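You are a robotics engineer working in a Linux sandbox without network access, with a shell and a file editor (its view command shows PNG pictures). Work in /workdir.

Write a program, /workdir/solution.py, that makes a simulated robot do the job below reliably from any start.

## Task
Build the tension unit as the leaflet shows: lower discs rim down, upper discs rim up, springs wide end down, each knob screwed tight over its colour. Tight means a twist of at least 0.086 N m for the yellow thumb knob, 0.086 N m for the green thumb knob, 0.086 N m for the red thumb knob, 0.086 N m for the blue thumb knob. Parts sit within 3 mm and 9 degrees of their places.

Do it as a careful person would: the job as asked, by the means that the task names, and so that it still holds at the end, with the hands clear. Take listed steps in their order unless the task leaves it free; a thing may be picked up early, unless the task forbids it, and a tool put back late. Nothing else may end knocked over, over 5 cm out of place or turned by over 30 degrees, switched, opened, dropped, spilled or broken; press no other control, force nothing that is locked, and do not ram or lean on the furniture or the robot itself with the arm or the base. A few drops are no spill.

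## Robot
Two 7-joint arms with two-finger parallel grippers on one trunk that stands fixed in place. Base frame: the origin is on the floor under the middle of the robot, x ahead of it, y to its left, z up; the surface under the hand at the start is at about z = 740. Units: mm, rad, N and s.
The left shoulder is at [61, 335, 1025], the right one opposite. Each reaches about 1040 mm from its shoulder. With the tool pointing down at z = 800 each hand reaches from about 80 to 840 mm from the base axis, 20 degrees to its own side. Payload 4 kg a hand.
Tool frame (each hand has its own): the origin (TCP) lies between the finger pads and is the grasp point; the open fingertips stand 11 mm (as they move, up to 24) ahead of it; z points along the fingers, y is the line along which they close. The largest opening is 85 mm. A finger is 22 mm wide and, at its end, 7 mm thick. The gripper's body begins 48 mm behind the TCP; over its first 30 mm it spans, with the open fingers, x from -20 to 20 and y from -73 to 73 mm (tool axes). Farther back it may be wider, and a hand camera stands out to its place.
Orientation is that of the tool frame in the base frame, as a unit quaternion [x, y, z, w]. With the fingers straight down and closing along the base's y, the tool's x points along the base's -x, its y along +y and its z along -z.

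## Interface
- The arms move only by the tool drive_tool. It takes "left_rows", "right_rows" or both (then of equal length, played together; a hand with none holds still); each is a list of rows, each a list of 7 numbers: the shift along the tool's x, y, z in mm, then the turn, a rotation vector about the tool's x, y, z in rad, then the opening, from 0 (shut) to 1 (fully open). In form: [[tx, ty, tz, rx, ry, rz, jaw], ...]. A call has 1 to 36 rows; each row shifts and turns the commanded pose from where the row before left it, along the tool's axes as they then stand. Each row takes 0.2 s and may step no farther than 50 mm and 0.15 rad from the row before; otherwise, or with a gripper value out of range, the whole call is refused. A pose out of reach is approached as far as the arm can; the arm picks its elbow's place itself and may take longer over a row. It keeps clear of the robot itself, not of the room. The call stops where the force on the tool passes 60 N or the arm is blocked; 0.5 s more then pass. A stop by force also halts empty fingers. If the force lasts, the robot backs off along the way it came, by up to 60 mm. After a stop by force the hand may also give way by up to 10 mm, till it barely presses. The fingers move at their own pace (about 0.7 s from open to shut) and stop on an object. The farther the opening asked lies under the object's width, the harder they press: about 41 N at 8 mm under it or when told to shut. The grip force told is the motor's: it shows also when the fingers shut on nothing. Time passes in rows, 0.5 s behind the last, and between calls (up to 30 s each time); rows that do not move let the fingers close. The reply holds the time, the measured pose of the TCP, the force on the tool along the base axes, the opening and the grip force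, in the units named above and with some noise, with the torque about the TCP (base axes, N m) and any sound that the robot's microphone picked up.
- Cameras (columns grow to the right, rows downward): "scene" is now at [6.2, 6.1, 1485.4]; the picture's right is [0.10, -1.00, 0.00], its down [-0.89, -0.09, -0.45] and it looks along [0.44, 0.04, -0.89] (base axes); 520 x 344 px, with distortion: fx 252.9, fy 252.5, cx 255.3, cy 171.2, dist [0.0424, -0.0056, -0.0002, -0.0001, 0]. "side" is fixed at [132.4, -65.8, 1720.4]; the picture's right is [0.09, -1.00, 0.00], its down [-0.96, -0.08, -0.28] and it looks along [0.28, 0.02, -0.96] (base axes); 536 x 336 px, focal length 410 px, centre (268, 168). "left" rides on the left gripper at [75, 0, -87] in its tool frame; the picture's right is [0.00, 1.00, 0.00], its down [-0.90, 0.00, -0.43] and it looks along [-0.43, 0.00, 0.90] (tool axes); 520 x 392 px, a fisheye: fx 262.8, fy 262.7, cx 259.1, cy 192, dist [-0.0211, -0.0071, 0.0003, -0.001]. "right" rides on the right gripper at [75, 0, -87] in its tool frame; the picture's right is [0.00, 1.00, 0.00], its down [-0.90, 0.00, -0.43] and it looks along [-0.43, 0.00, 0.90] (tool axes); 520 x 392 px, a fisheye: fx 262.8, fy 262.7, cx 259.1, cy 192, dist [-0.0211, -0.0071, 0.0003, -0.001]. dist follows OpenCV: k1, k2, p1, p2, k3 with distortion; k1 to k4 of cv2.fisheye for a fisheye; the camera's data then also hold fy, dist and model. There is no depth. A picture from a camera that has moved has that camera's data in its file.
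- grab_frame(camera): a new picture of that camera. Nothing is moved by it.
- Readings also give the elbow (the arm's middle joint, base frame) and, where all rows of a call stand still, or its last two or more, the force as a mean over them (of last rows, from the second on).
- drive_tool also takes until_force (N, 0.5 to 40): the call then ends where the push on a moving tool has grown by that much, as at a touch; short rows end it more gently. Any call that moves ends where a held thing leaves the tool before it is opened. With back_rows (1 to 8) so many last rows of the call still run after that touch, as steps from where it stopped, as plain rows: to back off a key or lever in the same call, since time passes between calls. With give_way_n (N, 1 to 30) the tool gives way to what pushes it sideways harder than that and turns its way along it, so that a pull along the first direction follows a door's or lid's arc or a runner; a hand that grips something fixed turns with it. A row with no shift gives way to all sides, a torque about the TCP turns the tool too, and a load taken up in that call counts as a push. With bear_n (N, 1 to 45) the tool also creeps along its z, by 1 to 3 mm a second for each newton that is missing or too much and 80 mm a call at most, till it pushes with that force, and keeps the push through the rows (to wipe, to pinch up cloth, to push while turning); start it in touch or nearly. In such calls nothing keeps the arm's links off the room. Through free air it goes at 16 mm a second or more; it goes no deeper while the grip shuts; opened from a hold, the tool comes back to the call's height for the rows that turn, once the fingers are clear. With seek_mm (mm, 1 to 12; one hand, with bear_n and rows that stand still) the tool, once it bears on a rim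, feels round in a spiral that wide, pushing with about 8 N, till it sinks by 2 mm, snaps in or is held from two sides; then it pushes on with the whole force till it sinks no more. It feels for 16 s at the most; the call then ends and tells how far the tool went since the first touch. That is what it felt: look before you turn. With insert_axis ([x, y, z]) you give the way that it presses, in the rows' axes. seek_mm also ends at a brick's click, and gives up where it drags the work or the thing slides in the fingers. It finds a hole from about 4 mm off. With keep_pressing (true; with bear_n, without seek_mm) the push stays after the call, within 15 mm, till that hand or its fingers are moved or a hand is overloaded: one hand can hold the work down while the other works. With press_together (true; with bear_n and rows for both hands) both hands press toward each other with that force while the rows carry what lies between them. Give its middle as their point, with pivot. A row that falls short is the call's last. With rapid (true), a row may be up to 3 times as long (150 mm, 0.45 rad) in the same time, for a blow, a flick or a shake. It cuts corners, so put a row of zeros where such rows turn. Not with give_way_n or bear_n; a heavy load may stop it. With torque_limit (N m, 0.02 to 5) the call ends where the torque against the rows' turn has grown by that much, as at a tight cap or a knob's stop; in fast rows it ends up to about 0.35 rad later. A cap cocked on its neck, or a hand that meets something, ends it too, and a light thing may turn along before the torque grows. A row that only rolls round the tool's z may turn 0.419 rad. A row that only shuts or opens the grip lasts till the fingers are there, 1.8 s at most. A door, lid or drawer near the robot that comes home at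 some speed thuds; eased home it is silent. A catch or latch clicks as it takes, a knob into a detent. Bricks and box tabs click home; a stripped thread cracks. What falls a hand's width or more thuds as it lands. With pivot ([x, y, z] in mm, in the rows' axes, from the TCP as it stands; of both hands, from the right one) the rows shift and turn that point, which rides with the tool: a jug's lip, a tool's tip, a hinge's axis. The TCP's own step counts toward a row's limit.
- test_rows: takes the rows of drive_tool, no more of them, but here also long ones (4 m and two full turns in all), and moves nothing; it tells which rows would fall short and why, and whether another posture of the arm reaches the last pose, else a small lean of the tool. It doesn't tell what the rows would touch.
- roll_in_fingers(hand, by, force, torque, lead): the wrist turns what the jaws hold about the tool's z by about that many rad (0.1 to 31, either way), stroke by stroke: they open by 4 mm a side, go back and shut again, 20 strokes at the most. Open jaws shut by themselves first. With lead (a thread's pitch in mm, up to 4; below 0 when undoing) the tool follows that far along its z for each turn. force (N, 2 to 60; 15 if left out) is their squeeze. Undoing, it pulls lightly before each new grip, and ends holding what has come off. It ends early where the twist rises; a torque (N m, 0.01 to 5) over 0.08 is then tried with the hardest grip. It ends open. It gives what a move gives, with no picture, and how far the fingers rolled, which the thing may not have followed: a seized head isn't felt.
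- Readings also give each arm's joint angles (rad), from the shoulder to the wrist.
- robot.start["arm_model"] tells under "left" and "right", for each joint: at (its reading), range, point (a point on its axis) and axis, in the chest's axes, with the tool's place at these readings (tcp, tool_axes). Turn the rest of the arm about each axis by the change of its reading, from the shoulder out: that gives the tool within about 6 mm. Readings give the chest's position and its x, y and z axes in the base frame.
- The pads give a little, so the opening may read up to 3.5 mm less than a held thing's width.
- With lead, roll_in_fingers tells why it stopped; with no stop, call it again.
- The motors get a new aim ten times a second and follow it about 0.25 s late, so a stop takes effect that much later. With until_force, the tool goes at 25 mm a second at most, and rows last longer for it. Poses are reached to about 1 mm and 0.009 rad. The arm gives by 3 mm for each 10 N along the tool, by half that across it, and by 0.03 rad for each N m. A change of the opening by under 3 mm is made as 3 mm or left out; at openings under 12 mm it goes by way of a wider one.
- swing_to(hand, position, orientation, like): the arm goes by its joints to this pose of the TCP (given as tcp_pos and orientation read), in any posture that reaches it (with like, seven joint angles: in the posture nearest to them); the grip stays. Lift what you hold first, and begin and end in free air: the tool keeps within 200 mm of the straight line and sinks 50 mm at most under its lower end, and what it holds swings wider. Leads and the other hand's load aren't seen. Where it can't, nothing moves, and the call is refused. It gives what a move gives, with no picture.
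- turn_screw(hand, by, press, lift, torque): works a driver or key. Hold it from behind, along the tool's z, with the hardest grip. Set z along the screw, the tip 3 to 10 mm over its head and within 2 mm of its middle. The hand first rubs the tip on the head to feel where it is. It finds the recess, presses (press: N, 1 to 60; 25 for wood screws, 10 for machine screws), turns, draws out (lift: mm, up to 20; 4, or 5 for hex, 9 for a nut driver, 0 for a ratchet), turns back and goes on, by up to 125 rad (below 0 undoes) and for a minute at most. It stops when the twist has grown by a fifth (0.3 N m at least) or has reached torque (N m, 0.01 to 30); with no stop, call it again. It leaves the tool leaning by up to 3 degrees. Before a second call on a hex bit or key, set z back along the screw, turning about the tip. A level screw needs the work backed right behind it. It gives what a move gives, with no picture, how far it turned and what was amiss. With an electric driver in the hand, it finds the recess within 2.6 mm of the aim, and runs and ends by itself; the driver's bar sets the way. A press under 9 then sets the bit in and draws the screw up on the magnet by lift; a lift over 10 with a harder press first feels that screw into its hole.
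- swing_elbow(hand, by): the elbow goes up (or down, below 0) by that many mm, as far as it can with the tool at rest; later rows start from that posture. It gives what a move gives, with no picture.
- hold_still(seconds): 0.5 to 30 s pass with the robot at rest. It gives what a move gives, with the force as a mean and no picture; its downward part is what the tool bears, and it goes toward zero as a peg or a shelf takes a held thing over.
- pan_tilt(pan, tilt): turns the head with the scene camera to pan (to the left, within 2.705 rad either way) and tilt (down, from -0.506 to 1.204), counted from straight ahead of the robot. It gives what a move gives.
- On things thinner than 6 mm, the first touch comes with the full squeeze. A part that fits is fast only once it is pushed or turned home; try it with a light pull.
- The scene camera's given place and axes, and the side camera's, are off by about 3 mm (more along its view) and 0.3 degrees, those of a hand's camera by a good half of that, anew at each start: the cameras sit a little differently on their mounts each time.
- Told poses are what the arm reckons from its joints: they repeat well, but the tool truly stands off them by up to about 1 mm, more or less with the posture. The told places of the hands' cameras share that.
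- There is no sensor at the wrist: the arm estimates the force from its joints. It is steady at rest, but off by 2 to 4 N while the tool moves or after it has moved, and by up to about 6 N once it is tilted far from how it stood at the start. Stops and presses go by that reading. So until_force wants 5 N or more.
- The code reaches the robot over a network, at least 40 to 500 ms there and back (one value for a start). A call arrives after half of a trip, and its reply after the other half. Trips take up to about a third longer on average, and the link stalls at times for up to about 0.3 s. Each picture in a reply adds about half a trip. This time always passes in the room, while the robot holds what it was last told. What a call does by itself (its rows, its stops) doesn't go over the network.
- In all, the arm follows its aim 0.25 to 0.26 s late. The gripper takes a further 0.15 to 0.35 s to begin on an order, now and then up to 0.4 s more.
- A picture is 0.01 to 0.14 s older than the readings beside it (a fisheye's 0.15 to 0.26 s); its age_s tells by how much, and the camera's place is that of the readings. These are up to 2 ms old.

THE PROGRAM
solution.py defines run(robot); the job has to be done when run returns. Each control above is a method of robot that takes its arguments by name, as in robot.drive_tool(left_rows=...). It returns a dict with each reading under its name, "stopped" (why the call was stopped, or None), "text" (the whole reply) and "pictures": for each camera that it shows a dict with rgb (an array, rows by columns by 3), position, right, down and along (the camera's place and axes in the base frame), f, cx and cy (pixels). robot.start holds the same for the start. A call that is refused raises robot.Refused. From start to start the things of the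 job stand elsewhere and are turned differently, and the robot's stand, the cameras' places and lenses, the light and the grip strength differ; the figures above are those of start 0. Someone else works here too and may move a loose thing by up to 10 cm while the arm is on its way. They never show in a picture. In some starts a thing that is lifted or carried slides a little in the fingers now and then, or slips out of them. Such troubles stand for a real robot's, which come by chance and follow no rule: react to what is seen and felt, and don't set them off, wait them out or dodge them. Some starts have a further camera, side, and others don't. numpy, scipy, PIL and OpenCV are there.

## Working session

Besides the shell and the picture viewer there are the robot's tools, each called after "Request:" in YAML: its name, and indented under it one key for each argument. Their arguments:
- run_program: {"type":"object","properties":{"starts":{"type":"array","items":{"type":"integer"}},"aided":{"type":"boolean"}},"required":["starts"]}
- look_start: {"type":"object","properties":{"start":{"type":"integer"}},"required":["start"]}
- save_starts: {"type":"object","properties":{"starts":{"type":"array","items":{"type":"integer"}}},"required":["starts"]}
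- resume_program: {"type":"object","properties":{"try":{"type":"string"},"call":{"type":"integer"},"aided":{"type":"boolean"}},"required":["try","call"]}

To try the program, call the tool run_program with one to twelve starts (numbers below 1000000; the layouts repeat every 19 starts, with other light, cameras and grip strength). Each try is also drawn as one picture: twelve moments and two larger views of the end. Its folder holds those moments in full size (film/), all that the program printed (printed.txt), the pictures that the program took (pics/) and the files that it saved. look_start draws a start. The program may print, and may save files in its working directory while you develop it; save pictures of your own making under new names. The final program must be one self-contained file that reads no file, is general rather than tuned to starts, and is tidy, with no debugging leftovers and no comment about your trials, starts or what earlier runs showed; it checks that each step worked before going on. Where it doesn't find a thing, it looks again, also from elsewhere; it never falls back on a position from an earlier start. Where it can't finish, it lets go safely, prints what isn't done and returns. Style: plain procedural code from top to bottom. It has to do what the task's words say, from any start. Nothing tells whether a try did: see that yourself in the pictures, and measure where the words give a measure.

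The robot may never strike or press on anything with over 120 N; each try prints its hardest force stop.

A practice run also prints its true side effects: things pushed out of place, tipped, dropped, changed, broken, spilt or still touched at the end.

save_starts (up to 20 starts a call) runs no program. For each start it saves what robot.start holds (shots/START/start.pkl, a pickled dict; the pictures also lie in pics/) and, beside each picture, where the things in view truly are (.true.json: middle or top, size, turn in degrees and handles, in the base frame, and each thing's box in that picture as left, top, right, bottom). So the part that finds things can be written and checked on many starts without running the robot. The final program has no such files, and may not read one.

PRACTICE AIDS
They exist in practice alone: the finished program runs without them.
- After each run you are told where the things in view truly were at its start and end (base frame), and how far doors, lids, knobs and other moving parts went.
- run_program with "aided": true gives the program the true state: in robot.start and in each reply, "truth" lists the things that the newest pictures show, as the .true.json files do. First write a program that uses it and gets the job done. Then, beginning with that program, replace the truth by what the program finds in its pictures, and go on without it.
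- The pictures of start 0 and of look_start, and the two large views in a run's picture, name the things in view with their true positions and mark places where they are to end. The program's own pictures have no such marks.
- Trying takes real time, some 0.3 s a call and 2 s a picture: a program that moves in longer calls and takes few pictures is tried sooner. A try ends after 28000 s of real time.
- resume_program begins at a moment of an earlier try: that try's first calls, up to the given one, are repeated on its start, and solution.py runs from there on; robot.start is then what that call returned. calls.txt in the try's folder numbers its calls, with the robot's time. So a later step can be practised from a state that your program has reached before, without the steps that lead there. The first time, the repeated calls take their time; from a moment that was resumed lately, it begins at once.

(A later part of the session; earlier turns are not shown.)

```bash
cd /workdir && cat src/i_plan.py src/j_act.py
```

```text
# ---------------------------------------------------------------- choosing how to take and bring a part

def obstacles(job, part=None, post=None):
    """Heights of what is in the way, bare and with a margin, leaving out a part or a post."""
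    small, tall = job.relief.copy(), job.tall.copy()
    if part is not None:
        offsets = job.grid[..., :2] - part.place[:2]
        if part.kind == 'bar':
            along = heading(part.yaw)[:2]
            offsets = offsets - np.clip(offsets @ along, -BAR_LENGTH / 2, BAR_LENGTH / 2)[..., None] * along
        small[(np.linalg.norm(offsets, axis=-1) < SHAPES[part.kind].width / 2 + 7) & (small > TRAY)] = 0
    if post is not None:
        tall[np.linalg.norm(job.grid[..., :2] - post[:2], axis=-1) < 14] = PLATE
    heights = np.maximum(small, tall).astype(np.float32)
    return np.array([heights, cv2.dilate(heights, np.uint8(ring_kernel(0, 9, CELL) > 0))])


def crowding(job, heights, pose, width):
    """How deep the gripper would reach into obstacles and, counting less, into their margins."""
    points = pose[:3] + gripper_points(width) @ tool_axes(pose).T
    cells = np.clip(np.round((points[:, :2] - job.grid[0, 0, :2]) / CELL), 0, np.array(heights.shape[1:]) - 1)
    depths = job.table + heights[(slice(None), *cells.astype(int).T)] - points[:, 2]
    return np.clip(depths, 0, 25).sum(1) @ [1, .15]


def usable_poses(job, hand, point, yaw, pitch):
    """The pose with that yaw, as a list that is empty where the arm cannot take it."""
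    roll = (SIDE[hand] * (yaw - azimuth(hand, point))) % (2 * np.pi)
    pose = make_pose(point, wrist_yaw(hand, point, roll), pitch)
    return [pose] if .1 < roll < 5.6 and 250 < stretch(hand, pose) <= REACH else []


def all_yaws(hand, point):
    return wrist_yaw(hand, point, np.arange(.12, 5.6, .13))


def seat_of(job, hand, step):
    """Where the middle of a step's part is let go, as this arm finds it."""
    base = job.arms[hand].base
    place = base[:3] + PINS_BEHIND * heading(base[3]) if step.kind == 'bar' else post_places(base)[step.post]
    return place + (step.height - PLATE) * UP


def delivery(job, hand, heights, step, offset, pitch):
    """The best (cost, pose) that brings a part, held at an offset in the tool, to its seat with that pitch."""
    seat = seat_of(job, hand, step)
    if abs(pitch) > step.most_pitch:
        return np.inf, None
    yaws = job.arms[hand].base[3] + np.array([-.5, .5]) * np.pi if step.kind == 'bar' else all_yaws(hand, seat)
    options = [(np.inf, None)]
    for yaw in yaws:
        for pose in usable_poses(job, hand, seat, yaw, pitch):
            pose = shifted(pose, -tool_axes(pose) @ offset)
            if stretch(hand, shifted(pose, step.drop * UP)) <= REACH + 6:
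                cost = crowding(job, heights, pose, SHAPES[step.kind].width + 9) * (step.kind != 'bar')
                options.append((cost + 1.5 * abs(pose[3] - azimuth(hand, seat)), pose))
    return min(options, key=lambda option: option[0])


def grasps(job, hand, part, up):
    """All ways to take a part whose vector up should be upright: (pose, the pitch that makes it so)."""
    tilt, toward = np.arccos(np.clip(up[2], -1, 1)), np.arctan2(up[1], up[0])
    if 0 < tilt < np.pi:
        sides = [(toward, -tilt), (toward + np.pi, tilt)]
    elif part.kind == 'bar':
        sides = [(part.yaw, 0), (part.yaw + np.pi, 0)]
    else:
        sides = [(yaw, -tilt) for yaw in all_yaws(hand, part.place)]
    pitches = np.arange(-1.2, .61, .05) if tilt else np.outer([0, .04, .08, .14, .2, .3, .4], [1, -1]).ravel()[1:]
    floor = job.table + TRAY * (part.on_tray and abs(up[2]) == 1) + 1
    for yaw, aligned in sides:
        for pitch in pitches:
            for pose in usable_poses(job, hand, part.place, yaw, pitch):
                axes = tool_axes(pose)
                pose = shifted(pose, (SHAPES[part.kind].depth - TIP) * axes[:, 2])
                yield shifted(pose, max(floor - lowest(pose), 0) * UP), pitch - aligned


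def plan_grasps(job, hand, part, step):
    """Ways to take a part, best first. Where none brings it to its seat, it is to be set down on the way."""
    near_part, near_seat = obstacles(job, part=part), obstacles(job, post=seat_of(job, hand, step))
    up = UP if part.axis is None else part.axis * step.sense
    plans, deliveries = [], {}
    for pose, pitch in grasps(job, hand, part, up):
        offset = (part.place - pose[:3]) @ tool_axes(pose)
        if round(pitch, 3) not in deliveries:
            deliveries[round(pitch, 3)] = delivery(job, hand, near_seat, step, offset, pitch)
        cost, goal = deliveries[round(pitch, 3)]
        if goal is None:
            cost = 60 + 100 * abs(pitch - np.clip(pitch, *SET_DOWN_PITCH))
        cost += crowding(job, near_part, pose, SHAPES[part.kind].jaw) + 1.5 * abs(pose[3] - azimuth(hand, pose))
        cost += sum(20 * angle + 10 * angle ** 2 for angle in (np.linalg.norm(pose[4:]), min(abs(pitch), 1)))
        plans.append(SimpleNamespace(cost=cost, pose=pose, pitch=pitch, offset=offset, direct=goal is not None))
    return sorted(plans, key=lambda plan: plan.cost)


def choose_hand(job, part, step):
    """The hand that does best with a part as far as it is known, and its plan."""
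    options = [(plans[0].cost + 4 * (hand != job.hand) + .02 * stretch(hand, plans[0].pose), hand, plans[0])
               for hand in HANDS for plans in [plan_grasps(job, hand, part, step)] if plans]
    print('   hands', [(round(float(c), 1), h, p.direct) for c, h, p in options])
    return min(options, key=lambda option: option[0])[1:] if options else (None, None)


def free_place(job, hand, part, step):
    """A bare spot on the table that this hand reaches, and from which a hand can go on with the part."""
    room = cv2.distanceTransform(np.uint8(obstacles(job)[0] == 0), cv2.DIST_L2, 3) * CELL
    if part.kind == 'bar':
        room = cv2.erode(room, np.ones((1, int(BAR_LENGTH / CELL) - 30)))
    seat = seat_of(job, hand, step)
    other = min(HANDS, key=lambda name: np.linalg.norm(seat - SHOULDER[name]))
    cost = np.linalg.norm(job.grid - (job.base[:3] - [110, 0, 0]), axis=-1) / 10 - np.minimum(room, 55)
    for name in (hand, other):
        cost += np.maximum(np.linalg.norm(job.grid[..., :2] - SHOULDER[name][:2], axis=-1) - 660, 0)
    return job.grid[np.unravel_index(cost.argmin(), cost.shape)]


# ---------------------------------------------------------------- handling parts

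def inspect(job, hand, part, plan):
    """Looks at a part from two places and measures it; returns whether it is there as expected."""
    shape = SHAPES[part.kind]
    hover = over(job, plan.pose)
    heights = obstacles(job)
    forward, sideways = heading(hover[3]), heading(hover[3] + np.pi / 2)
    asides = [shifted(hover, by) for by in (65 * forward, 60 * sideways, -60 * sideways)]
    costs = [crowding(job, heights, shifted(pose, -30 * UP), shape.jaw) + max(stretch(hand, pose) - REACH, 0)
             + max(pose[0] - job.base[0] - 20, 0) / 5 + 3 * index for index, pose in enumerate(asides)]
    views = []
    for pose in (asides[np.argmin(costs)], hover):
        travel(job, hand, pose, jaw=shape.jaw, rest=1)
        views.append(look(job, hand))
        found = spot(job, views[-1:], part.kind, part.place[:2] - 140, part.place[:2] + 140)
        nearest = min(found, key=lambda other: apart(part, other), default=None)
        print('   near', None if nearest is None else (nearest.place - part.place, round(float(nearest.score), 2)))
        if nearest is None or apart(part, nearest) > 15:
            forget(job, part)
            note(job, found)
            return False
    part.place, part.on_tray = nearest.place, nearest.on_tray
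    map_floor(job, views, part.place, 120)
    if part.kind == 'bar':
        part.yaw = nearest.yaw
    if (measure_bar if part.kind == 'bar' else measure_round)(views, part, job.table):
        return True
    forget(job, part)
    return False


def holds(job, hand, kind):
    return job.arms[hand].jaw == 0 and abs(opening(job, hand) - SHAPES[kind].width + 1) < 4.5


def lower_gently(job, hand, goal, force):
    """Lowers the hand until it is at the goal or touches something; returns how far it stays above."""
    for _ in range(3):
        before = job.arms[hand].pose[2]
        if move(job, hand, goal, step=5, until_force=force) or before - job.arms[hand].pose[2] < 2.5:
            break
    return measured(job, hand)[0][2] - goal[2]


def pick_up(job, hand, part, plan):
    """Takes a part; returns whether the fingers hold it."""
    near = shifted(plan.pose, max(job.table + 32 - lowest(plan.pose), part.place[2] + 16 - lowest(plan.pose)) * UP)
    if not move(job, hand, *way_to(job, hand, plan.pose), near, jaw=SHAPES[part.kind].jaw):
        return False
    if not move(job, hand, plan.pose, step=5, until_force=12):
        short = job.arms[hand].pose[2] - plan.pose[2]
        if short > 3:
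            return False
        move(job, hand, shifted(plan.pose, (short + 1) * UP))
    plan.offset = (part.place - job.arms[hand].pose[:3]) @ tool_axes(plan.pose)
    set_jaw(job, hand, 0)
    return holds(job, hand, part.kind)


def let_go(job, hand, kind):
    set_jaw(job, hand, SHAPES[kind].width + 8)


def set_down(job, hand, part, step, plan):
    """Stands a held part on a bare spot, as nearly the right way up as the hand can turn it."""
    place = free_place(job, hand, part, step)
    pitch = np.clip(plan.pitch, *SET_DOWN_PITCH)
    heights, options = obstacles(job), []
    shape = SHAPES[part.kind]
    rest = abs(np.cos(plan.pitch - pitch)) * shape.height / 2 + abs(np.sin(plan.pitch - pitch)) * shape.width / 2
    for yaw in ([-np.pi / 2, np.pi / 2] if part.kind == 'bar' else all_yaws(hand, place)):
        for pose in usable_poses(job, hand, place + rest * UP, yaw, pitch):
            pose = shifted(pose, -tool_axes(pose) @ plan.offset)
            pose = shifted(pose, max(job.table + 1 - lowest(pose), 0) * UP)
            options.append((crowding(job, heights, pose, shape.jaw) + abs(pose[3] - azimuth(hand, place)), pose))
    goal = min(options, key=lambda option: option[0])[1]
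    move(job, hand, *way_to(job, hand, goal), shifted(goal, 35 * UP))
    if holds(job, hand, part.kind):
        lower_gently(job, hand, goal, 8)
    let_go(job, hand, part.kind)
    part.place, part.axis, part.yaw, part.on_tray = place + rest * UP, None, np.pi / 2, False


def feel_for_hole(job, hand):
    """Lets the robot feel round until the held part sinks onto the post, then sets the tool straight again."""
    pose = job.arms[hand].pose
    drive(job, hand, [[0] * 6] * 2, bear_n=8, seek_mm=5, insert_axis=list(-tool_axes(pose)[2]))
    adopt_measured(job, hand)
    move(job, hand, np.r_[job.arms[hand].pose[:3], pose[3:]])


def thread_on(job, hand, step, goal):
    """Lowers a held bar, disc or spring over its pins or post; returns whether it went down."""
    if lower_gently(job, hand, goal, 8) < step.drop - 14:
        return True
    if step.kind == 'bar':
        for along in (2, -2, 4, -4, 6, -6):
            aim = shifted(goal, along * heading(goal[3]))
            move(job, hand, shifted(job.arms[hand].pose, 4 * UP), at_height(aim, job.arms[hand].pose[2] + 4))
            if not holds(job, hand, 'bar'):
                return False
            if lower_gently(job, hand, aim, 8) < step.drop - 14:
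                return True
        return False
    feel_for_hole(job, hand)
    return job.arms[hand].pose[2] - goal[2] < step.drop - 14


def roll_to(job, hand, joint, lead=0., **options):
    """Rolls the wrist to that angle, following a thread's lead; returns the angle turned and why it stopped."""
    start = last_joint(job, hand)
    count = int(abs(joint - start) / .41) + 1
    angle = (joint - start) / count
    stopped = drive(job, hand, [[0, 0, lead * angle / (2 * np.pi), 0, 0, angle]] * count, **options)
    adopt_measured(job, hand)
    return last_joint(job, hand) - start, stopped


def start_thread(job, hand, goal):
    """Turns a held knob onto its post; returns whether a light pull shows that the thread has caught."""
    for attempt in range(3):
        roll_to(job, hand, -LAST_JOINT)
        lower_gently(job, hand, np.r_[goal[:2], goal[2] - 8, job.arms[hand].pose[3:]], 8)
        if attempt:
            feel_for_hole(job, hand)
        drive(job, hand, [[0, 0, 1.5, 0, 0, 0]])
        roll_to(job, hand, LAST_JOINT, THREAD_PITCH, torque_limit=.3)
        seated = job.arms[hand].pose
        move(job, hand, shifted(seated, 6 * UP), step=3, until_force=12)
        if not holds(job, hand, 'knob'):
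            return False
        if measured(job, hand)[0][2] - seated[2] < 2.5:
            move(job, hand, seated)
            return True
    return False


def screw_tight(job, hand, post):
    """Turns a started knob stroke by stroke until it resists."""
    turned = 0
    for _ in range(12):
        let_go(job, hand, 'knob')
        roll_to(job, hand, -LAST_JOINT)
        set_jaw(job, hand, 0)
        angle, stopped = roll_to(job, hand, LAST_JOINT, THREAD_PITCH, torque_limit=.18)
        turned += angle
        print('   turned', turned, job.reading[hand + '_ft_torque'])
        if stopped:
            angle, stopped = roll_to(job, hand, min(last_joint(job, hand) + .4, LAST_JOINT + .1), torque_limit=.1)
            turned += angle
            if stopped:
                return True
    return False


def bring_home(job, hand, step, plan):
    """Carries a held part to its seat and fits it; returns whether that worked."""
    heights = obstacles(job, post=seat_of(job, hand, step))
    goal = delivery(job, hand, heights, step, plan.offset, plan.pitch)[1]
    if goal is None:
        return False
    if not move(job, hand, *way_to(job, hand, goal), shifted(goal, step.drop * UP)) or not holds(job, hand, step.kind):
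        return False
    job.hook(job, hand, 'over')
    if step.kind in KNOBS:
        fitted = start_thread(job, hand, goal) and screw_tight(job, hand, step.post)
    else:
        fitted = thread_on(job, hand, step, goal)
    fitted = fitted and holds(job, hand, step.kind)
    if fitted:
        let_go(job, hand, step.kind)
    return fitted
```

```bash
cd /workdir && cat src/k_main.py dev/harness.py mk.sh lg.sh dev/lib.py tr.py; ls runs dev
```

```text
# ---------------------------------------------------------------- the job

def make_steps(colours):
    """The leaflet's steps. A part is let go with its middle at height, after a slow way down of drop."""
    def step(name, kind, post, height, drop, most_pitch, sense=1):
        return SimpleNamespace(name=name, kind=kind, post=post, height=height, drop=drop, most_pitch=most_pitch, sense=sense)

    steps = [step('eyelet bar', 'bar', None, 33.5, 22, .45)]
    steps += [step(f'lower disc at {colour}', 'disc', post, 38, 37, .45) for post, colour in enumerate(colours)]
    steps += [step(f'upper disc at {colour}', 'disc', post, 46, 29, .45, -1) for post, colour in enumerate(colours)]
    steps += [step(f'spring at {colour}', 'spring', post, 54, 28, .8) for post, colour in enumerate(colours)]
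    return steps + [step(f'{colour} knob', colour, post, 72, 10, .09) for post, colour in enumerate(colours)]


def next_part(job, step):
    """The known part that suits a step best; where there is none, the table is searched again."""
    def suits(part):
        return part.axis is None or part.kind != 'disc' or part.axis[2] * step.sense > 0

    for hand in (job.hand, 'left' if job.hand == 'right' else 'right'):
        if not any(part.kind == step.kind for part in job.parts):
            search(job, hand, step.kind)
    alike = [part for part in job.parts if part.kind == step.kind]
    if not alike:
        raise Failed('the part is not found')
    return min(alike, key=lambda part: (not suits(part), abs(part.place[1] - job.base[1])))


def do_step(job, step):
    for _ in range(16):
        part = next_part(job, step)
        hand, plan = choose_hand(job, part, step)
        if hand is None:
            forget(job, part)
            continue
        change_to(job, hand)
        if not inspect(job, hand, part, plan) or (part.kind == 'disc' and next_part(job, step) is not part):
            continue
        plans = plan_grasps(job, hand, part, step)
        if not plans:
            continue
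        plan = plans[0]
        print('   plan', plan)
        if pick_up(job, hand, part, plan):
            job.hook(job, hand, 'picked')
            if bring_home(job, hand, step, plan):
                forget(job, part)
                return
            if holds(job, hand, part.kind):
                set_down(job, hand, part, step, plan)
            else:
                print('LOST', job.arms[hand].pose)
                job.hook(job, hand, 'lost')
                part.place, part.axis = np.r_[job.arms[hand].pose[:2], job.table + 10], None
        else:
            print('MISSED')
            set_jaw(job, hand, SHAPES[part.kind].jaw)
    raise Failed('it did not work in many attempts')


def run(robot):
    job = SimpleNamespace(robot=robot, reading=robot.start, table=NOMINAL_TABLE, hand=None, arms={}, parts=[], foreign=[])
    job.hook = getattr(robot, 'hook')
    for hand in HANDS:
        job.arms[hand] = SimpleNamespace(jaw=FULL_OPENING)
        adopt_measured(job, hand)
    try:
        survey(job)
        for step in make_steps(job.colours):
            print('STEP', step.name)
            do_step(job, step)
        print('ALL DONE')
    except Failed as trouble:
        print('Not done:', trouble)
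    for hand in HANDS:
        park(job, hand)


# ---- dev harness
import time as _time
np.set_printoptions(suppress=True, precision=2, linewidth=200)
class _Spy:
    def __init__(s, robot):
        s._r = robot; s.start = robot.start; s.Refused = robot.Refused; s.n = 0; s.truth = []
    def hook(s, job, hand, tag):
        if tag in ('over', 'lost'): print('   hook', tag); s.grab_frame(camera=hand)
        if tag == 'lost': s.grab_frame(camera='scene')
    def __getattr__(s, name):
        f = getattr(s._r, name)
        def call(**kw):
            r = f(**kw); s.n += 1
            if 'truth' in r: s.truth = r['truth']
            if name == 'grab_frame':
                print('   #%d pic %s t=%s' % (s.n, kw['camera'], r.get('t'))); return r
            h = kw.get('hand') or ('left' if 'left_rows' in kw else 'right')
            extra = [l for l in r['text'].split('\n') if not l.startswith(('t:', 'left', 'right', 'chest', 'head', 'truth'))]
            if h + '_tcp_pos' not in r: print('   #%d' % s.n, name, r['text']); return r
            R = Rotation.from_quat(r[h + '_orientation']).as_matrix()
            print('   #%d t=%.1f %s %s n=%d %s' % (s.n, r['t'], name[:5], h[0], len(kw.get(h + '_rows', [])), {k: v for k, v in kw.items() if 'rows' not in k and k != 'hand'} or ''),
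                  r[h + '_tcp_pos'], 'yaw %.3f z(%.3f %.3f)' % (np.arctan2(-R[0, 1], R[1, 1]), R[0, 2], R[1, 2]), 'op', r[h + '_opening'], 'g', r[h + '_grip_force'],
                  'F', r[h + '_wrist_force'], 'Tz', r[h + '_ft_torque'][2], 'q7', r[h + '_joint angles'][6], [e[:110] for e in extra] or '')
            return r
        return call
_run = run
def run(robot):
    try: _run(_Spy(robot))
    except Exception:
        import traceback; print('CRASH', traceback.format_exc())
    print('cpu', round(_time.process_time(), 1)); print(('.' * 100 + '\n') * 22)
#!/bin/bash
cd /workdir; cat src/*.py dev/harness.py "$@" > solution.py; python -m pyflakes solution.py 2>/dev/null; python -c "import ast;ast.parse(open('solution.py').read())"; wc -l solution.py
#!/bin/bash
# lg.sh run from to : compact log
sed -e 's/np.float64//g; s/np.float32//g; s/the commanded pose is now the measured one//; s/ drive / /; s/array//g' runs/$1/printed.txt | grep -v '^\.\.\.\.' | awk -v a="${2:-CAL}" -v b="${3:-zzzz}" '$0~a{p=1} p&&$0~b&&!($0~a){exit} p' | cut -c1-${W:-230}
import sys,json,glob,pickle,time,os
import numpy as np, cv2
np.set_printoptions(suppress=True,precision=2,linewidth=200)
def src(*names):
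    g={}
    for n in sorted(glob.glob('/workdir/src/*.py')):
        if not names or os.path.basename(n)[0] in names: exec(compile(open(n).read(),n,'exec'),g)
    return g
def loadpic(f):
    p=json.load(open(f[:-4]+'.json')); p['rgb']=cv2.imread(f)[...,::-1].copy(); return p
def pics(run):
    "number -> (camera, picture)"
    return {int(os.path.basename(f).split('_')[0]):(os.path.basename(f).split('_')[1][:-4],f) for f in sorted(glob.glob(f'/workdir/runs/{run}/pics/*.png')) if not os.path.basename(f).startswith('000')}
def tile(ims,n,path='/workdir/v/a.png',width=1760):
    ims=[np.clip(i,0,255).astype(np.uint8) for i in ims]; ims=[cv2.cvtColor(i,cv2.COLOR_GRAY2BGR) if i.ndim==2 else i for i in ims]
    H=max(i.shape[0] for i in ims);W=max(i.shape[1] for i in ims)
    ims=[cv2.copyMakeBorder(i,0,H-i.shape[0]+2,0,W-i.shape[1]+2,0) for i in ims]
    while len(ims)%n: ims.append(ims[0]*0)
    im=np.vstack([np.hstack(ims[i:i+n]) for i in range(0,len(ims),n)])
    k=width/im.shape[1]; cv2.imwrite(path,cv2.resize(im,None,fx=k,fy=k,interpolation=cv2.INTER_CUBIC if k>1 else cv2.INTER_AREA))
def label(im,t):
    im=np.ascontiguousarray(np.clip(im,0,255).astype(np.uint8)); cv2.putText(im,str(t),(3,14),0,.45,(0,255,255),1); return im
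def load014(s,g):
    "list of (entry, view) with calibrated views"
    P=pics(f'014_start{s}'); L=json.load(open(f'/workdir/runs/014_start{s}/log.json')); out=[]; bases={}
    for h in ('left','right'):
        ps=[loadpic(P[n][1]) for n in P if P[n][0]==h]
        c=[l for l in L if l['tag']=='cal' and l['hand']==h][0]
        b,m=g['fit_base'](ps[:8],np.array(c['base'])); bases[h]=b
        es=[dict(tag='cal',hand=h,jaw=85,thing=None)]*5+[l for l in L if l['tag']!='cal' and l['hand']==h]
        assert len(es)==len(ps)
        out+=[(e,g['make_view'](p,m)) for e,p in zip(es,ps)]
    return out,bases
import json,glob,pickle,numpy as np
def truth(s):
    T={}
    for f in glob.glob(f'shots/{s}/pics/*.true.json'):
        for t in json.load(open(f))['things']:
            T[(t['name'],tuple(t['centre']))]=t
    return list(T.values())
if __name__=='__main__':
  for s in range(19):
    st=pickle.load(open(f'shots/{s}/start.pkl','rb'))
    T=truth(s)
    print('==',s,st['left_tcp_pos'],st['left_orientation'],st['right_tcp_pos'],st['right_orientation'],st['chest position'],list(st['pictures']),st['head pan, tilt'])
    for n in sorted(set(t['name'] for t in T)):
        L=[t for t in T if t['name']==n]
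        if len(L)>1: print('  ',n,len(L),L[0]['yaw'],[tuple(int(v) for v in t['centre']) for t in L][:2])
        else: print('  ',n,L[0]['centre'],L[0]['yaw'],L[0]['tilt'])
dev:
base0.py
base1.py
bases.pkl
camt.py
collect1.py
core.py
d014.pkl
e1.py
e2.py
e3.py
e4.py
e5.py
e6.py
e7.py
harness.py
lib.py
mont.py
t1.py
t10.py
t11.py
t12.py
t13.py
t14.py
t15.py
t16.py
t17.py
t18.py
t19.py
t2.py
t20.py
t21.py
t22.py
t3.py
t4.py
t5.py
t6.py
t7.py
t8.py
t9.py

runs:
002_start4
003_start0
004_start0
005_start0
006_start0
007_start0
008_start0
009_start0
010_start0
011_start0
012_start0
013_start0
014_start11
014_start4
014_start7
014_start8
015_start0
015_start4
015_start7
```

```bash
cd /workdir && W=200 ./lg.sh 015_start7 "STEP yellow knob" "STEP red knob"
```

```text
STEP yellow knob
   hands [(27.7, 'left', True), (27.1, 'right', True)]
   #190 t=413.5 l n=20  [290.3, 590.2, 1009.2] yaw 1.443 z(0.001 -0.004) op 22.4 g 0.1 F [-0.6, -1.9, 1.5] Tz 0.06 q7 2.47 
   #191 t=417.2 r n=14  [568.9, -249.0, 853.5] yaw -1.526 z(0.004 0.002) op 38.0 g 0.0 F [0.6, -0.2, 1.7] Tz 0.02 q7 1.004 
   #192 pic right t=None
   near (([0., 0., 0.]), 0.95)
   #193 t=419.5 r n=3  [566.8, -184.2, 854.1] yaw -1.527 z(0.004 0.002) op 38.0 g 0.1 F [1.6, 0.9, 1.8] Tz 0.05 q7 0.901 
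   #194 pic right t=None
   near (([ 0., -4.,  0.]), 0.92)
   fit yellow [ 565.37 -186.16  757.45] [0. 0. 1.] misfit 0.008 moved [-0.43  2.09  5.48]
   plan namespace(cost=(3.0900000000000003), pose=([ 565.37, -186.16,  774.95,   -1.66,    0.  ,    0.  ]), pitch=(0.0), offset=([ 0. ,  0. , 17.5]), direct=True)
   #195 t=422.7 r n=5  [566.4, -186.1, 797.1] yaw -1.657 z(0.000 0.000) op 38.0 g 0.2 F [-0.2, -1.3, 3.6] Tz 0.0 q7 0.742 
   #196 t=424.6 r n=5 {'until_force': 12} [565.8, -186.1, 775.1] yaw -1.657 z(0.000 0.003) op 38.0 g 0.2 F [0.9, 0.4, 1.4] Tz 0.02 q7 0.726 
   #197 t=426.4 r n=1  [565.8, -186.3, 775.1] yaw -1.657 z(0.000 0.003) op 24.1 g 31.0 F [0.6, 0.5, 1.2] Tz -0.01 q7 0.726 
   #198 t=432.1 r n=24  [566.6, 118.6, 838.9] yaw 0.606 z(-0.002 -0.001) op 24.1 g 31.2 F [1.1, 1.2, 2.6] Tz 0.02 q7 2.69 
   hook over
   #199 pic right t=None
   #200 t=434.0 r n=1  [567.3, 118.2, 839.0] yaw 0.843 z(-0.004 -0.002) op 24.1 g 31.3 F [-0.4, -0.7, 1.2] Tz -0.03 q7 2.896 
   #201 t=436.0 r n=4 {'until_force': 8} [566.6, 118.1, 830.2] yaw 0.841 z(-0.002 -0.001) op 24.1 g 30.8 F [1.1, -0.6, 1.1] Tz -0.03 q7 2.885 ['stopped in row 4 (right hand): the force on the tool cha
   #202 t=437.6 r n=2 {'until_force': 8} [566.7, 118.1, 830.2] yaw 0.841 z(-0.002 -0.001) op 24.1 g 31.2 F [1.2, -0.5, 1.4] Tz -0.01 q7 2.887 ['stopped in row 2 (right hand): the force on the tool cha
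   #203 t=438.7 r n=1  [566.7, 118.1, 830.2] yaw 0.841 z(-0.002 -0.001) op 24.1 g 31.1 F [1.0, -0.8, 3.2] Tz -0.01 q7 2.887 
   #204 t=447.1 r n=15 {'torque_limit': 0.3} [566.9, 118.1, 829.0] yaw 1.314 z(-0.004 -0.001) op 24.1 g 30.8 F [-1.1, -2.1, 2.9] Tz 0.21 q7 -2.251 
   #205 t=448.5 r n=2 {'until_force': 12} [566.9, 118.2, 829.0] yaw 1.317 z(-0.005 -0.004) op 24.1 g 30.7 F [2.0, 0.5, -7.7] Tz 0.21 q7 -2.251 
   #206 t=449.6 r n=1  [567.0, 118.3, 829.1] yaw 1.317 z(-0.005 -0.006) op 24.1 g 30.9 F [1.6, 0.3, -11.2] Tz 0.2 q7 -2.253 
   #207 t=452.5 r n=1  [567.0, 118.3, 829.3] yaw 1.317 z(-0.005 -0.006) op 32.7 g 0.0 F [1.2, -0.4, -0.1] Tz 0.16 q7 -2.251 
   #208 t=458.2 r n=13  [566.5, 117.5, 833.3] yaw 0.208 z(-0.004 -0.000) op 32.7 g 0.0 F [-0.4, -0.6, 0.9] Tz 0.04 q7 2.353 
   #209 t=459.9 r n=1  [566.4, 118.2, 833.1] yaw 0.204 z(-0.004 0.002) op 24.1 g 30.9 F [-0.5, 1.5, 0.8] Tz 0.01 q7 2.349 
   #210 t=461.3 r n=13 {'torque_limit': 0.18} [566.4, 118.3, 833.0] yaw 0.028 z(-0.006 0.002) op 24.1 g 30.8 F [1.2, 1.9, 1.6] Tz -0.05 q7 2.211 ['stopped in row 2 (right hand): the torque grew by the
   turned 0.13800000000000034 [0.2, 0.09, -0.05]
   #211 t=462.6 r n=1 {'torque_limit': 0.1} [566.5, 118.4, 833.0] yaw -0.074 z(-0.006 0.002) op 24.1 g 30.9 F [-0.2, 0.4, 1.3] Tz 0.01 q7 2.131 ['stopped in row 1 (right hand): the torque grew by the 
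   #212 t=464.2 r n=1  [566.5, 118.3, 833.0] yaw -0.074 z(-0.006 0.002) op 33.3 g 0.0 F [0.1, -0.1, 1.4] Tz -0.01 q7 2.131 
STEP green knob
   hands [(15.5, 'left', True), (10.1, 'right', True)]
   #213 t=467.6 r n=10  [514.1, -23.5, 853.9] yaw 0.485 z(0.003 0.003) op 38.0 g 0.1 F [0.4, 1.0, 1.2] Tz -0.06 q7 2.58 
   #214 pic right t=None
   near (([ 2., -4.,  0.]), 0.95)
   #215 t=469.9 r n=3  [457.3, -54.6, 854.6] yaw 0.489 z(-0.002 0.001) op 38.0 g 0.0 F [1.0, 0.7, 0.8] Tz -0.05 q7 2.512 
   #216 pic right t=None
   near (([ 0., -2.,  0.]), 0.95)
   fit green [458.47 -56.28 749.9 ] [0. 0. 1.] misfit 0.008 moved [ 0.67 -0.03 -2.08]
   plan namespace(cost=(0.36), pose=([458.47, -56.28, 767.4 ,   0.49,   0.  ,   0.  ]), pitch=(0.0), offset=([ 0. ,  0. , 17.5]), direct=True)
   #217 t=472.9 r n=4  [458.3, -55.8, 796.1] yaw 0.491 z(-0.004 0.001) op 38.0 g 0.0 F [1.3, -0.2, 1.0] Tz 0.05 q7 2.456 
   #218 t=475.0 r n=6 {'until_force': 12} [458.0, -56.2, 767.4] yaw 0.491 z(-0.004 0.001) op 38.0 g 0.1 F [0.7, 0.0, 2.9] Tz 0.12 q7 2.423 
   #219 t=476.7 r n=1  [458.0, -56.4, 767.7] yaw 0.489 z(-0.003 0.003) op 24.4 g 30.7 F [0.8, 0.1, 3.3] Tz 0.12 q7 2.423 
   #220 t=479.5 r n=9  [567.7, 65.6, 839.7] yaw 0.543 z(0.004 -0.001) op 24.4 g 31.4 F [-0.1, -0.6, 1.7] Tz 0.1 q7 2.693 
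   hook over
   #221 pic right t=None
   #222 t=481.3 r n=1  [567.6, 65.6, 839.5] yaw 0.773 z(0.002 0.001) op 24.4 g 30.8 F [1.6, -0.4, 0.9] Tz -0.07 q7 2.859 
   #223 t=483.1 r n=4 {'until_force': 8} [566.6, 66.3, 830.9] yaw 0.771 z(0.006 -0.004) op 24.4 g 31.0 F [0.4, -0.9, 2.3] Tz -0.02 q7 2.848 ['stopped in row 4 (right hand): the force on the tool chang
   #224 t=484.6 r n=2 {'until_force': 8} [566.6, 66.2, 830.8] yaw 0.771 z(0.002 0.001) op 24.4 g 30.9 F [0.6, -0.6, 2.6] Tz -0.01 q7 2.852 ['stopped in row 2 (right hand): the force on the tool change
   #225 t=485.8 r n=1  [566.7, 66.2, 830.9] yaw 0.773 z(0.000 0.000) op 24.4 g 30.7 F [-1.3, -1.5, 4.5] Tz -0.01 q7 2.855 
   #226 t=493.2 r n=15 {'torque_limit': 0.3} [567.0, 66.1, 829.7] yaw 1.283 z(0.001 0.006) op 24.4 g 31.3 F [-2.7, -1.4, 3.8] Tz 0.0 q7 -2.033 
   #227 t=494.6 r n=2 {'until_force': 12} [567.0, 66.1, 829.8] yaw 1.284 z(0.000 0.003) op 24.4 g 30.8 F [1.2, 0.8, -7.6] Tz 0.0 q7 -2.033 
   #228 t=495.7 r n=1  [567.0, 66.1, 829.8] yaw 1.277 z(0.003 0.002) op 24.4 g 30.2 F [0.3, -0.6, -10.5] Tz 0.02 q7 -2.042 
   #229 t=498.5 r n=1  [567.0, 66.2, 830.0] yaw 1.277 z(0.001 0.006) op 33.3 g 0.0 F [0.3, -1.2, 0.6] Tz 0.03 q7 -2.042 
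   #230 t=503.9 r n=13  [568.3, 66.0, 833.9] yaw -0.044 z(0.000 0.006) op 33.3 g 0.1 F [0.7, -0.4, 1.2] Tz 0.09 q7 2.023 
   #231 t=505.7 r n=1  [567.5, 66.2, 833.6] yaw -0.046 z(0.002 0.006) op 23.8 g 30.3 F [0.0, -0.2, 1.7] Tz -0.01 q7 2.019 
   #232 t=510.6 r n=13 {'torque_limit': 0.18} [566.4, 66.6, 833.1] yaw 2.595 z(-0.004 -0.001) op 23.8 g 30.8 F [0.0, -0.1, 3.5] Tz 0.05 q7 -1.04 ['stopped in row 10 (right hand): the torque grew by th
   turned 3.059 [0.18, -0.05, 0.05]
   #233 t=511.9 r n=1 {'torque_limit': 0.1} [566.7, 66.7, 833.0] yaw 2.192 z(-0.005 0.003) op 23.8 g 30.9 F [-0.9, -0.9, 1.8] Tz -0.03 q7 -1.316 
   #234 t=513.5 r n=1  [566.7, 66.7, 833.0] yaw 2.195 z(-0.001 0.003) op 32.7 g 0.1 F [-0.5, -0.6, 1.5] Tz -0.1 q7 -1.314 
   #235 t=518.2 r n=11  [566.9, 66.2, 832.7] yaw 0.152 z(-0.004 0.004) op 32.7 g 0.1 F [-0.9, -1.2, 1.4] Tz 0.1 q7 2.196 
   #236 t=519.8 r n=1  [566.8, 66.1, 832.7] yaw 0.148 z(-0.004 0.002) op 24.4 g 30.5 F [-1.0, -1.4, 1.8] Tz 0.18 q7 2.19 
   #237 t=525.3 r n=13 {'torque_limit': 0.18} [566.9, 66.1, 831.8] yaw 1.313 z(0.000 0.000) op 24.1 g 30.8 F [4.5, -3.7, 1.7] Tz 0.02 q7 -2.054 
   turned 7.579 [0.44, 0.25, 0.02]
   #238 t=527.2 r n=1  [566.9, 66.2, 831.8] yaw 1.310 z(-0.001 0.002) op 33.3 g 0.1 F [0.8, -0.5, 2.7] Tz 0.1 q7 -2.058 
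   #239 t=532.7 r n=13  [566.4, 66.8, 831.7] yaw 0.016 z(-0.006 -0.000) op 33.3 g 0.0 F [0.8, 0.6, -0.2] Tz -0.06 q7 2.075 
   #240 t=534.2 r n=1  [566.7, 66.4, 831.8] yaw 0.016 z(-0.004 -0.000) op 24.4 g 30.9 F [1.7, -0.2, 0.8] Tz -0.01 q7 2.075 
   #241 t=537.4 r n=13 {'torque_limit': 0.18} [567.1, 66.3, 831.3] yaw -1.805 z(-0.002 0.003) op 24.4 g 31.3 F [0.7, 0.1, 2.2] Tz 0.15 q7 0.688 ['stopped in row 5 (right hand): the torque grew by the 
   turned 8.966 [0.22, -0.05, 0.15]
   #242 t=538.6 r n=1 {'torque_limit': 0.1} [567.2, 66.2, 831.2] yaw -2.204 z(-0.002 0.008) op 24.4 g 30.6 F [0.4, 0.5, 1.9] Tz 0.05 q7 0.428 
   #243 t=540.1 r n=1  [567.2, 66.2, 831.3] yaw -2.202 z(-0.002 0.008) op 33.3 g 0.1 F [0.1, 0.8, 1.8] Tz 0.06 q7 0.429 
   #244 t=543.2 r n=7  [567.4, 65.8, 831.6] yaw 0.291 z(-0.003 0.008) op 33.3 g 0.1 F [1.1, -0.5, 1.5] Tz 0.19 q7 2.363 
   #245 t=544.8 r n=1  [567.1, 66.2, 831.7] yaw 0.287 z(-0.003 0.008) op 24.4 g 30.8 F [0.6, -0.4, 1.8] Tz 0.14 q7 2.36 
   #246 t=550.4 r n=13 {'torque_limit': 0.18} [567.1, 66.4, 830.8] yaw 1.287 z(-0.001 0.004) op 24.4 g 31.1 F [-0.2, -0.7, 4.8] Tz 0.11 q7 -2.096 
   turned 13.681999999999999 [0.26, 0.05, 0.11]
   #247 t=552.0 r n=1  [566.9, 66.4, 829.7] yaw 1.287 z(-0.002 0.006) op 33.3 g 0.0 F [0.0, -0.2, 2.0] Tz 0.09 q7 -2.093 
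   #248 t=557.4 r n=13  [567.3, 66.5, 830.4] yaw 0.020 z(-0.002 0.008) op 33.3 g 0.1 F [0.8, -0.3, 1.0] Tz 0.03 q7 2.077 
   #249 t=559.1 r n=1  [567.2, 66.3, 830.7] yaw 0.020 z(-0.002 0.008) op 24.4 g 30.8 F [-0.1, 0.6, 1.7] Tz 0.06 q7 2.077 
   #250 t=561.1 r n=13 {'torque_limit': 0.18} [567.1, 66.2, 830.5] yaw -0.545 z(-0.002 0.009) op 24.4 g 30.4 F [0.5, -0.1, 3.2] Tz 0.07 q7 1.667 ['stopped in row 2 (right hand): the torque grew by the
   turned 14.091999999999999 [0.02, -0.03, 0.07]
   #251 t=562.3 r n=1 {'torque_limit': 0.1} [567.1, 66.0, 830.4] yaw -0.944 z(-0.003 0.013) op 24.4 g 31.4 F [0.7, 0.5, 1.4] Tz -0.19 q7 1.396 
   #252 t=563.8 r n=1  [567.1, 66.0, 830.4] yaw -0.943 z(-0.003 0.013) op 33.3 g 0.1 F [0.2, 0.4, 1.5] Tz -0.17 q7 1.398 
   #253 t=566.0 r n=4  [567.2, 66.2, 830.5] yaw 0.582 z(-0.003 0.010) op 33.3 g 0.1 F [1.0, 0.1, 1.4] Tz 0.01 q7 2.538 
   #254 t=567.6 r n=1  [567.0, 66.3, 830.7] yaw 0.580 z(-0.002 0.012) op 24.1 g 30.3 F [0.3, 0.3, 1.0] Tz -0.04 q7 2.534 
   #255 t=570.5 r n=14 {'torque_limit': 0.18} [566.9, 66.2, 830.5] yaw -0.338 z(0.002 0.010) op 24.1 g 30.7 F [0.6, 0.4, 2.9] Tz 0.17 q7 1.801 ['stopped in row 3 (right hand): the torque grew by the a
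   turned 15.096 [0.27, 0.09, 0.17]
   #256 t=571.7 r n=1 {'torque_limit': 0.1} [566.9, 66.1, 830.4] yaw -0.737 z(-0.002 0.011) op 24.1 g 30.8 F [0.9, 0.7, 1.2] Tz 0.01 q7 1.525 
   #257 t=573.2 r n=1  [566.9, 66.1, 830.3] yaw -0.738 z(-0.002 0.011) op 32.7 g 0.0 F [0.9, 0.8, 0.1] Tz 0.04 q7 1.524 
   #258 t=575.4 r n=4  [567.8, 65.9, 830.9] yaw 0.656 z(-0.003 0.014) op 33.3 g 0.2 F [-0.5, -0.6, 1.5] Tz 0.02 q7 2.613 
   #259 t=577.1 r n=1  [567.1, 66.3, 830.8] yaw 0.658 z(-0.002 0.012) op 24.4 g 31.1 F [0.3, -0.6, 0.5] Tz 0.01 q7 2.613 
   #260 t=578.8 r n=14 {'torque_limit': 0.18} [567.1, 66.2, 830.7] yaw 0.224 z(0.001 0.010) op 24.4 g 30.3 F [0.5, -0.8, 2.2] Tz -0.02 q7 2.243 ['stopped in row 2 (right hand): the torque grew by the 
   turned 15.742 [0.44, 0.0, -0.02]
   #261 t=580.3 r n=1 {'torque_limit': 0.1} [567.1, 66.1, 830.7] yaw -0.118 z(0.001 0.010) op 24.4 g 31.0 F [1.5, 1.2, 2.9] Tz 0.01 q7 1.977 ['stopped in row 1 (right hand): the torque grew by the amo
   #262 t=581.9 r n=1  [567.1, 66.1, 830.6] yaw -0.118 z(0.001 0.010) op 33.3 g 0.1 F [0.9, 0.7, 2.8] Tz 0.03 q7 1.977 
```

```bash
cd /workdir && W=200 ./lg.sh 015_start4 "STEP yellow knob" "STEP green knob"
```

```text
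STEP yellow knob
   hands [(20.3, 'left', True), (14.2, 'right', True)]
   #202 t=370.5 r n=13  [480.3, -218.1, 854.5] yaw -1.531 z(0.001 -0.004) op 38.0 g 0.1 F [-0.8, 1.1, -1.1] Tz -0.16 q7 0.824 
   #203 pic right t=None
   near (([2., 0., 0.]), 0.95)
   #204 t=372.1 r n=3  [477.4, -153.2, 854.4] yaw -1.533 z(-0.001 0.001) op 38.0 g 0.1 F [-0.6, 1.3, -0.8] Tz -0.06 q7 0.689 
   #205 pic right t=None
   near (([ 2., -4.,  0.]), 0.92)
   fit yellow [ 478.26 -155.15  750.97] [-0. -0. -1.] misfit 0.015 moved [-1.39  1.98 -1.03]
   plan namespace(cost=(266.53251703286287), pose=([ 484.96, -170.02,  767.95,   -1.15,   -0.49,    1.09]), pitch=(1.9415926535897932), offset=([-9.92, -0.  , 21.36]), direct=False)
   #206 t=377.0 r n=16  [484.5, -168.5, 808.5] yaw -1.156 z(-0.356 0.824) op 38.0 g 0.2 F [-8.5, 2.9, 39.3] Tz -0.63 q7 1.791 
MISSED
   #207 t=377.9 r n=1  [484.3, -168.0, 807.2] yaw -1.159 z(-0.351 0.819) op 38.0 g 0.1 F [-8.1, 3.3, 37.6] Tz -0.66 q7 1.785 
   hands [(279.2, 'left', False), (277.9, 'right', False)]
   #208 t=380.6 r n=6  [514.7, -233.1, 825.7] yaw -1.139 z(-0.405 0.871) op 38.0 g 0.2 F [-0.6, 1.5, 0.1] Tz -0.23 q7 1.878 
   #209 pic right t=None
   near (([-2.  ,  2.  ,  1.03]), 0.79)
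   #210 t=382.8 r n=6  [484.6, -170.0, 849.1] yaw -1.142 z(-0.386 0.849) op 38.0 g 0.0 F [0.8, 3.2, -0.1] Tz -0.05 q7 1.778 
   #211 pic right t=None
   near (([-4.  ,  8.  ,  1.03]), 0.54)
   fit yellow [ 478.82 -157.94  757.85] [-0.09  0.2   0.98] misfit 0.022 moved [  4.56 -10.8    5.84]
   plan namespace(cost=(23.186342871146657), pose=([ 477.42, -154.76,  775.  ,   -1.16,    0.08,   -0.18]), pitch=(-0.0215226280226819), offset=([-0. ,  0. , 17.5]), direct=True)
   #212 t=387.4 r n=16  [477.3, -154.3, 800.0] yaw -1.161 z(0.083 -0.185) op 38.0 g 0.1 F [-0.4, 2.2, -2.0] Tz 0.05 q7 0.735 
   #213 t=389.0 r n=5 {'until_force': 12} [476.5, -154.7, 774.2] yaw -1.153 z(0.079 -0.185) op 38.0 g 0.1 F [-1.9, 1.1, -1.1] Tz 0.11 q7 0.702 
   #214 t=390.3 r n=1  [476.7, -154.7, 774.7] yaw -1.154 z(0.082 -0.184) op 24.4 g 31.8 F [-2.1, 1.0, -1.2] Tz 0.07 q7 0.702 
   #215 t=393.6 r n=13  [517.1, 167.4, 839.6] yaw -0.588 z(-0.015 0.013) op 24.4 g 32.0 F [-1.1, 1.1, -0.9] Tz -0.01 q7 1.445 
   hook over
   #216 pic right t=None
   #217 t=395.9 r n=4  [517.5, 167.1, 839.5] yaw 0.889 z(-0.019 0.011) op 24.4 g 32.2 F [0.7, 1.6, -1.4] Tz -0.07 q7 2.808 
   #218 t=397.5 r n=4 {'until_force': 8} [516.9, 167.2, 832.6] yaw 0.887 z(-0.016 0.010) op 24.4 g 31.7 F [-1.9, 1.6, -0.9] Tz 0.09 q7 2.8 ['stopped in row 4 (right hand): the force on the tool change
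   #219 t=398.8 r n=3 {'until_force': 8} [516.9, 167.4, 832.5] yaw 0.887 z(-0.017 0.012) op 24.4 g 31.6 F [-1.8, 1.1, -1.1] Tz 0.06 q7 2.801 ['stopped in row 3 (right hand): the force on the tool chan
   #220 t=399.6 r n=1  [517.0, 167.6, 832.4] yaw 0.884 z(-0.017 0.012) op 24.4 g 32.0 F [-1.9, 1.1, 1.0] Tz 0.06 q7 2.8 
   #221 t=405.5 r n=14 {'torque_limit': 0.3} [517.8, 167.7, 832.2] yaw 1.449 z(-0.019 0.015) op 24.4 g 31.5 F [-1.2, 2.4, 4.1] Tz 0.02 q7 -2.192 
   #222 t=406.6 r n=2 {'until_force': 12} [517.7, 167.6, 835.5] yaw 1.452 z(-0.023 0.011) op 24.4 g 32.1 F [-1.0, 2.7, 0.5] Tz -0.05 q7 -2.196 
   #223 t=412.0 r n=13  [517.9, 166.9, 835.0] yaw 0.283 z(-0.024 0.013) op 24.4 g 31.7 F [-1.7, 1.5, -1.5] Tz 0.0 q7 2.34 
   #224 t=413.2 r n=3 {'until_force': 8} [517.3, 167.6, 832.6] yaw 0.279 z(-0.024 0.013) op 24.4 g 31.6 F [-1.6, 2.0, -1.2] Tz 0.02 q7 2.337 ['stopped in row 3 (right hand): the force on the tool chan
   #225 t=422.1 r n=2 {'bear_n': 8, 'seek_mm': 5, 'insert_axis': [(-0.019563708100991783), (-0.018905448746806244), (0.99962985416254)]} [520.2, 168.8, 829.5] yaw 0.269 z(-0.018 0.012) op 24.1 g 31.4 
   #226 t=422.9 r n=1  [520.2, 168.7, 829.5] yaw 0.277 z(-0.016 0.016) op 24.1 g 31.6 F [0.1, 1.4, -1.1] Tz 0.0 q7 2.339 
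   #227 t=423.8 r n=1  [520.4, 168.7, 829.5] yaw 0.275 z(-0.024 0.015) op 24.1 g 32.1 F [-0.7, 2.0, -0.1] Tz 0.0 q7 2.346 
   #228 t=429.4 r n=13 {'torque_limit': 0.3} [518.1, 170.5, 828.1] yaw 1.296 z(-0.027 0.022) op 24.1 g 32.2 F [-5.4, 2.1, 2.6] Tz 0.03 q7 -2.384 
   #229 t=430.5 r n=2 {'until_force': 12} [518.1, 170.5, 828.1] yaw 1.296 z(-0.028 0.021) op 24.1 g 31.6 F [-1.8, 5.8, -5.7] Tz 0.02 q7 -2.386 
   #230 t=431.3 r n=1  [518.1, 170.5, 828.1] yaw 1.296 z(-0.028 0.021) op 24.1 g 31.9 F [-1.6, 5.9, -5.6] Tz 0.02 q7 -2.386 
   #231 t=433.0 r n=1  [518.1, 170.4, 828.1] yaw 1.294 z(-0.029 0.025) op 33.1 g 0.0 F [-1.5, 2.6, -0.3] Tz 0.03 q7 -2.382 
   #232 t=438.6 r n=13  [520.1, 168.6, 833.0] yaw 0.321 z(-0.021 0.015) op 33.1 g 0.1 F [0.5, 1.7, 0.7] Tz 0.03 q7 2.361 
   #233 t=440.0 r n=1  [519.9, 168.6, 832.8] yaw 0.317 z(-0.022 0.013) op 24.9 g 31.8 F [1.0, 0.9, 0.8] Tz 0.03 q7 2.358 
   #234 t=445.7 r n=13 {'torque_limit': 0.18} [518.0, 170.2, 831.5] yaw 1.317 z(-0.022 0.018) op 24.9 g 32.6 F [-5.0, 0.8, -0.9] Tz -0.06 q7 -2.321 
   turned 4.679 [-0.35, -0.4, -0.06]
   #235 t=446.9 r n=1  [519.9, 168.7, 831.6] yaw 1.317 z(-0.022 0.018) op 33.6 g 0.1 F [-1.8, 1.4, -0.9] Tz -0.12 q7 -2.32 
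   #236 t=452.4 r n=13  [520.4, 169.0, 831.2] yaw 0.283 z(-0.025 0.019) op 33.6 g 0.2 F [0.5, 1.9, 0.3] Tz -0.08 q7 2.288 
   #237 t=453.9 r n=1  [520.4, 168.7, 831.0] yaw 0.279 z(-0.025 0.017) op 24.4 g 31.6 F [1.3, 0.8, 0.4] Tz 0.03 q7 2.288 
   #238 t=460.1 r n=13 {'torque_limit': 0.18} [517.7, 169.5, 830.0] yaw 1.348 z(-0.022 0.018) op 23.5 g 31.6 F [-5.0, -1.8, 0.1] Tz -0.04 q7 -2.288 
   turned 9.254999999999999 [-0.45, -0.05, -0.04]
   #239 t=461.6 r n=1  [517.7, 169.7, 830.2] yaw 1.348 z(-0.022 0.018) op 32.8 g 0.0 F [-0.4, 1.9, -0.2] Tz -0.02 q7 -2.29 
   #240 t=467.1 r n=13  [519.8, 168.8, 830.1] yaw 0.277 z(-0.020 0.015) op 32.8 g 0.0 F [-2.0, 1.5, -0.7] Tz -0.13 q7 2.283 
   #241 t=468.4 r n=1  [519.9, 168.6, 830.1] yaw 0.281 z(-0.021 0.017) op 24.4 g 31.7 F [-2.3, -0.3, -1.3] Tz -0.11 q7 2.285 
   #242 t=470.5 r n=13 {'torque_limit': 0.18} [519.1, 165.4, 829.6] yaw -0.988 z(-0.026 0.014) op 24.4 g 31.4 F [-2.1, 1.4, 0.3] Tz 0.0 q7 1.299 ['stopped in row 4 (right hand): the torque grew by the
   turned 10.241 [-0.25, -0.24, 0.0]
   #243 t=471.6 r n=1 {'torque_limit': 0.1} [518.0, 164.9, 829.6] yaw -1.391 z(-0.027 0.015) op 24.4 g 31.5 F [-4.3, -1.6, -0.9] Tz 0.04 q7 1.004 
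   #244 t=472.9 r n=1  [519.1, 165.6, 829.4] yaw -1.391 z(-0.027 0.015) op 33.1 g 0.1 F [-3.1, 0.0, -1.2] Tz -0.02 q7 1.004 
   #245 t=475.3 r n=5  [519.5, 165.5, 828.9] yaw 0.534 z(-0.028 0.011) op 33.1 g 0.0 F [-1.3, 1.3, -0.4] Tz 0.13 q7 2.494 
   #246 t=476.5 r n=1  [517.7, 167.8, 830.4] yaw 0.534 z(-0.029 0.017) op 24.4 g 31.8 F [-1.5, 5.5, 0.0] Tz 0.01 q7 2.494 
   #247 t=482.1 r n=14 {'torque_limit': 0.18} [517.5, 167.4, 829.2] yaw 1.395 z(-0.025 0.018) op 24.1 g 31.6 F [-4.9, 2.2, 0.6] Tz 0.06 q7 -2.271 
   turned 15.301 [-0.23, -0.23, 0.06]
   #248 t=483.8 r n=1  [517.5, 167.4, 829.3] yaw 1.392 z(-0.025 0.018) op 32.8 g 0.2 F [-1.3, 1.9, -0.6] Tz 0.04 q7 -2.274 
   #249 t=489.2 r n=13  [519.5, 164.9, 827.4] yaw 0.309 z(-0.027 0.016) op 32.8 g 0.1 F [-1.1, 2.2, -0.2] Tz 0.05 q7 2.307 
   #250 t=490.5 r n=1  [518.1, 167.9, 828.5] yaw 0.309 z(-0.025 0.018) op 24.4 g 32.7 F [-0.9, 6.0, -0.2] Tz 0.08 q7 2.307 
   #251 t=495.9 r n=13 {'torque_limit': 0.18} [517.5, 168.0, 827.5] yaw 1.361 z(-0.022 0.024) op 24.1 g 31.9 F [-5.8, 4.3, -1.9] Tz 0.0 q7 -2.262 
   turned 19.87 [-0.27, -0.4, 0.0]
   #252 t=497.6 r n=1  [517.5, 167.9, 827.5] yaw 1.358 z(-0.022 0.024) op 32.8 g 0.1 F [-1.3, 1.8, -1.7] Tz 0.0 q7 -2.267 
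   #253 t=503.0 r n=13  [519.3, 165.3, 827.2] yaw 0.273 z(-0.024 0.015) op 32.8 g 0.0 F [-1.3, 0.1, -1.8] Tz 0.03 q7 2.269 
   #254 t=504.3 r n=1  [517.8, 167.9, 826.7] yaw 0.265 z(-0.025 0.019) op 24.4 g 31.9 F [-1.4, 5.0, -2.0] Tz 0.03 q7 2.258 
   #255 t=509.7 r n=13 {'torque_limit': 0.18} [517.3, 167.8, 826.2] yaw 1.371 z(-0.021 0.022) op 24.1 g 31.7 F [-3.2, 3.9, -0.2] Tz -0.02 q7 -2.251 
   turned 24.379 [-0.17, -0.24, -0.02]
   #256 t=511.4 r n=1  [517.3, 167.8, 826.3] yaw 1.371 z(-0.021 0.019) op 32.8 g 0.1 F [0.6, 2.1, 0.0] Tz 0.0 q7 -2.255 
   #257 t=516.9 r n=13  [519.6, 166.0, 825.8] yaw 0.265 z(-0.024 0.013) op 32.8 g 0.1 F [1.5, 3.3, -1.5] Tz -0.01 q7 2.265 
   #258 t=518.2 r n=1  [518.5, 167.8, 825.6] yaw 0.267 z(-0.026 0.017) op 24.9 g 32.5 F [-0.6, 5.6, -1.8] Tz -0.01 q7 2.265 
   #259 t=523.9 r n=13 {'torque_limit': 0.18} [517.4, 168.1, 824.6] yaw 1.383 z(-0.025 0.021) op 24.1 g 32.3 F [0.0, 3.4, -1.8] Tz -0.03 q7 -2.243 ['stopped in row 13 (right hand): the torque grew by 
   turned 28.887 [-0.38, 0.13, -0.03]
   #260 t=524.9 r n=1 {'torque_limit': 0.1} [517.4, 168.1, 824.6] yaw 1.326 z(-0.023 0.020) op 24.1 g 31.2 F [-1.9, 3.5, -2.4] Tz 0.03 q7 -2.293 ['stopped in row 1 (right hand): the torque grew by the
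   #261 t=526.1 r n=1  [517.5, 168.1, 824.6] yaw 1.326 z(-0.023 0.020) op 32.8 g 0.1 F [-1.1, 2.7, -2.6] Tz 0.06 q7 -2.293 
```

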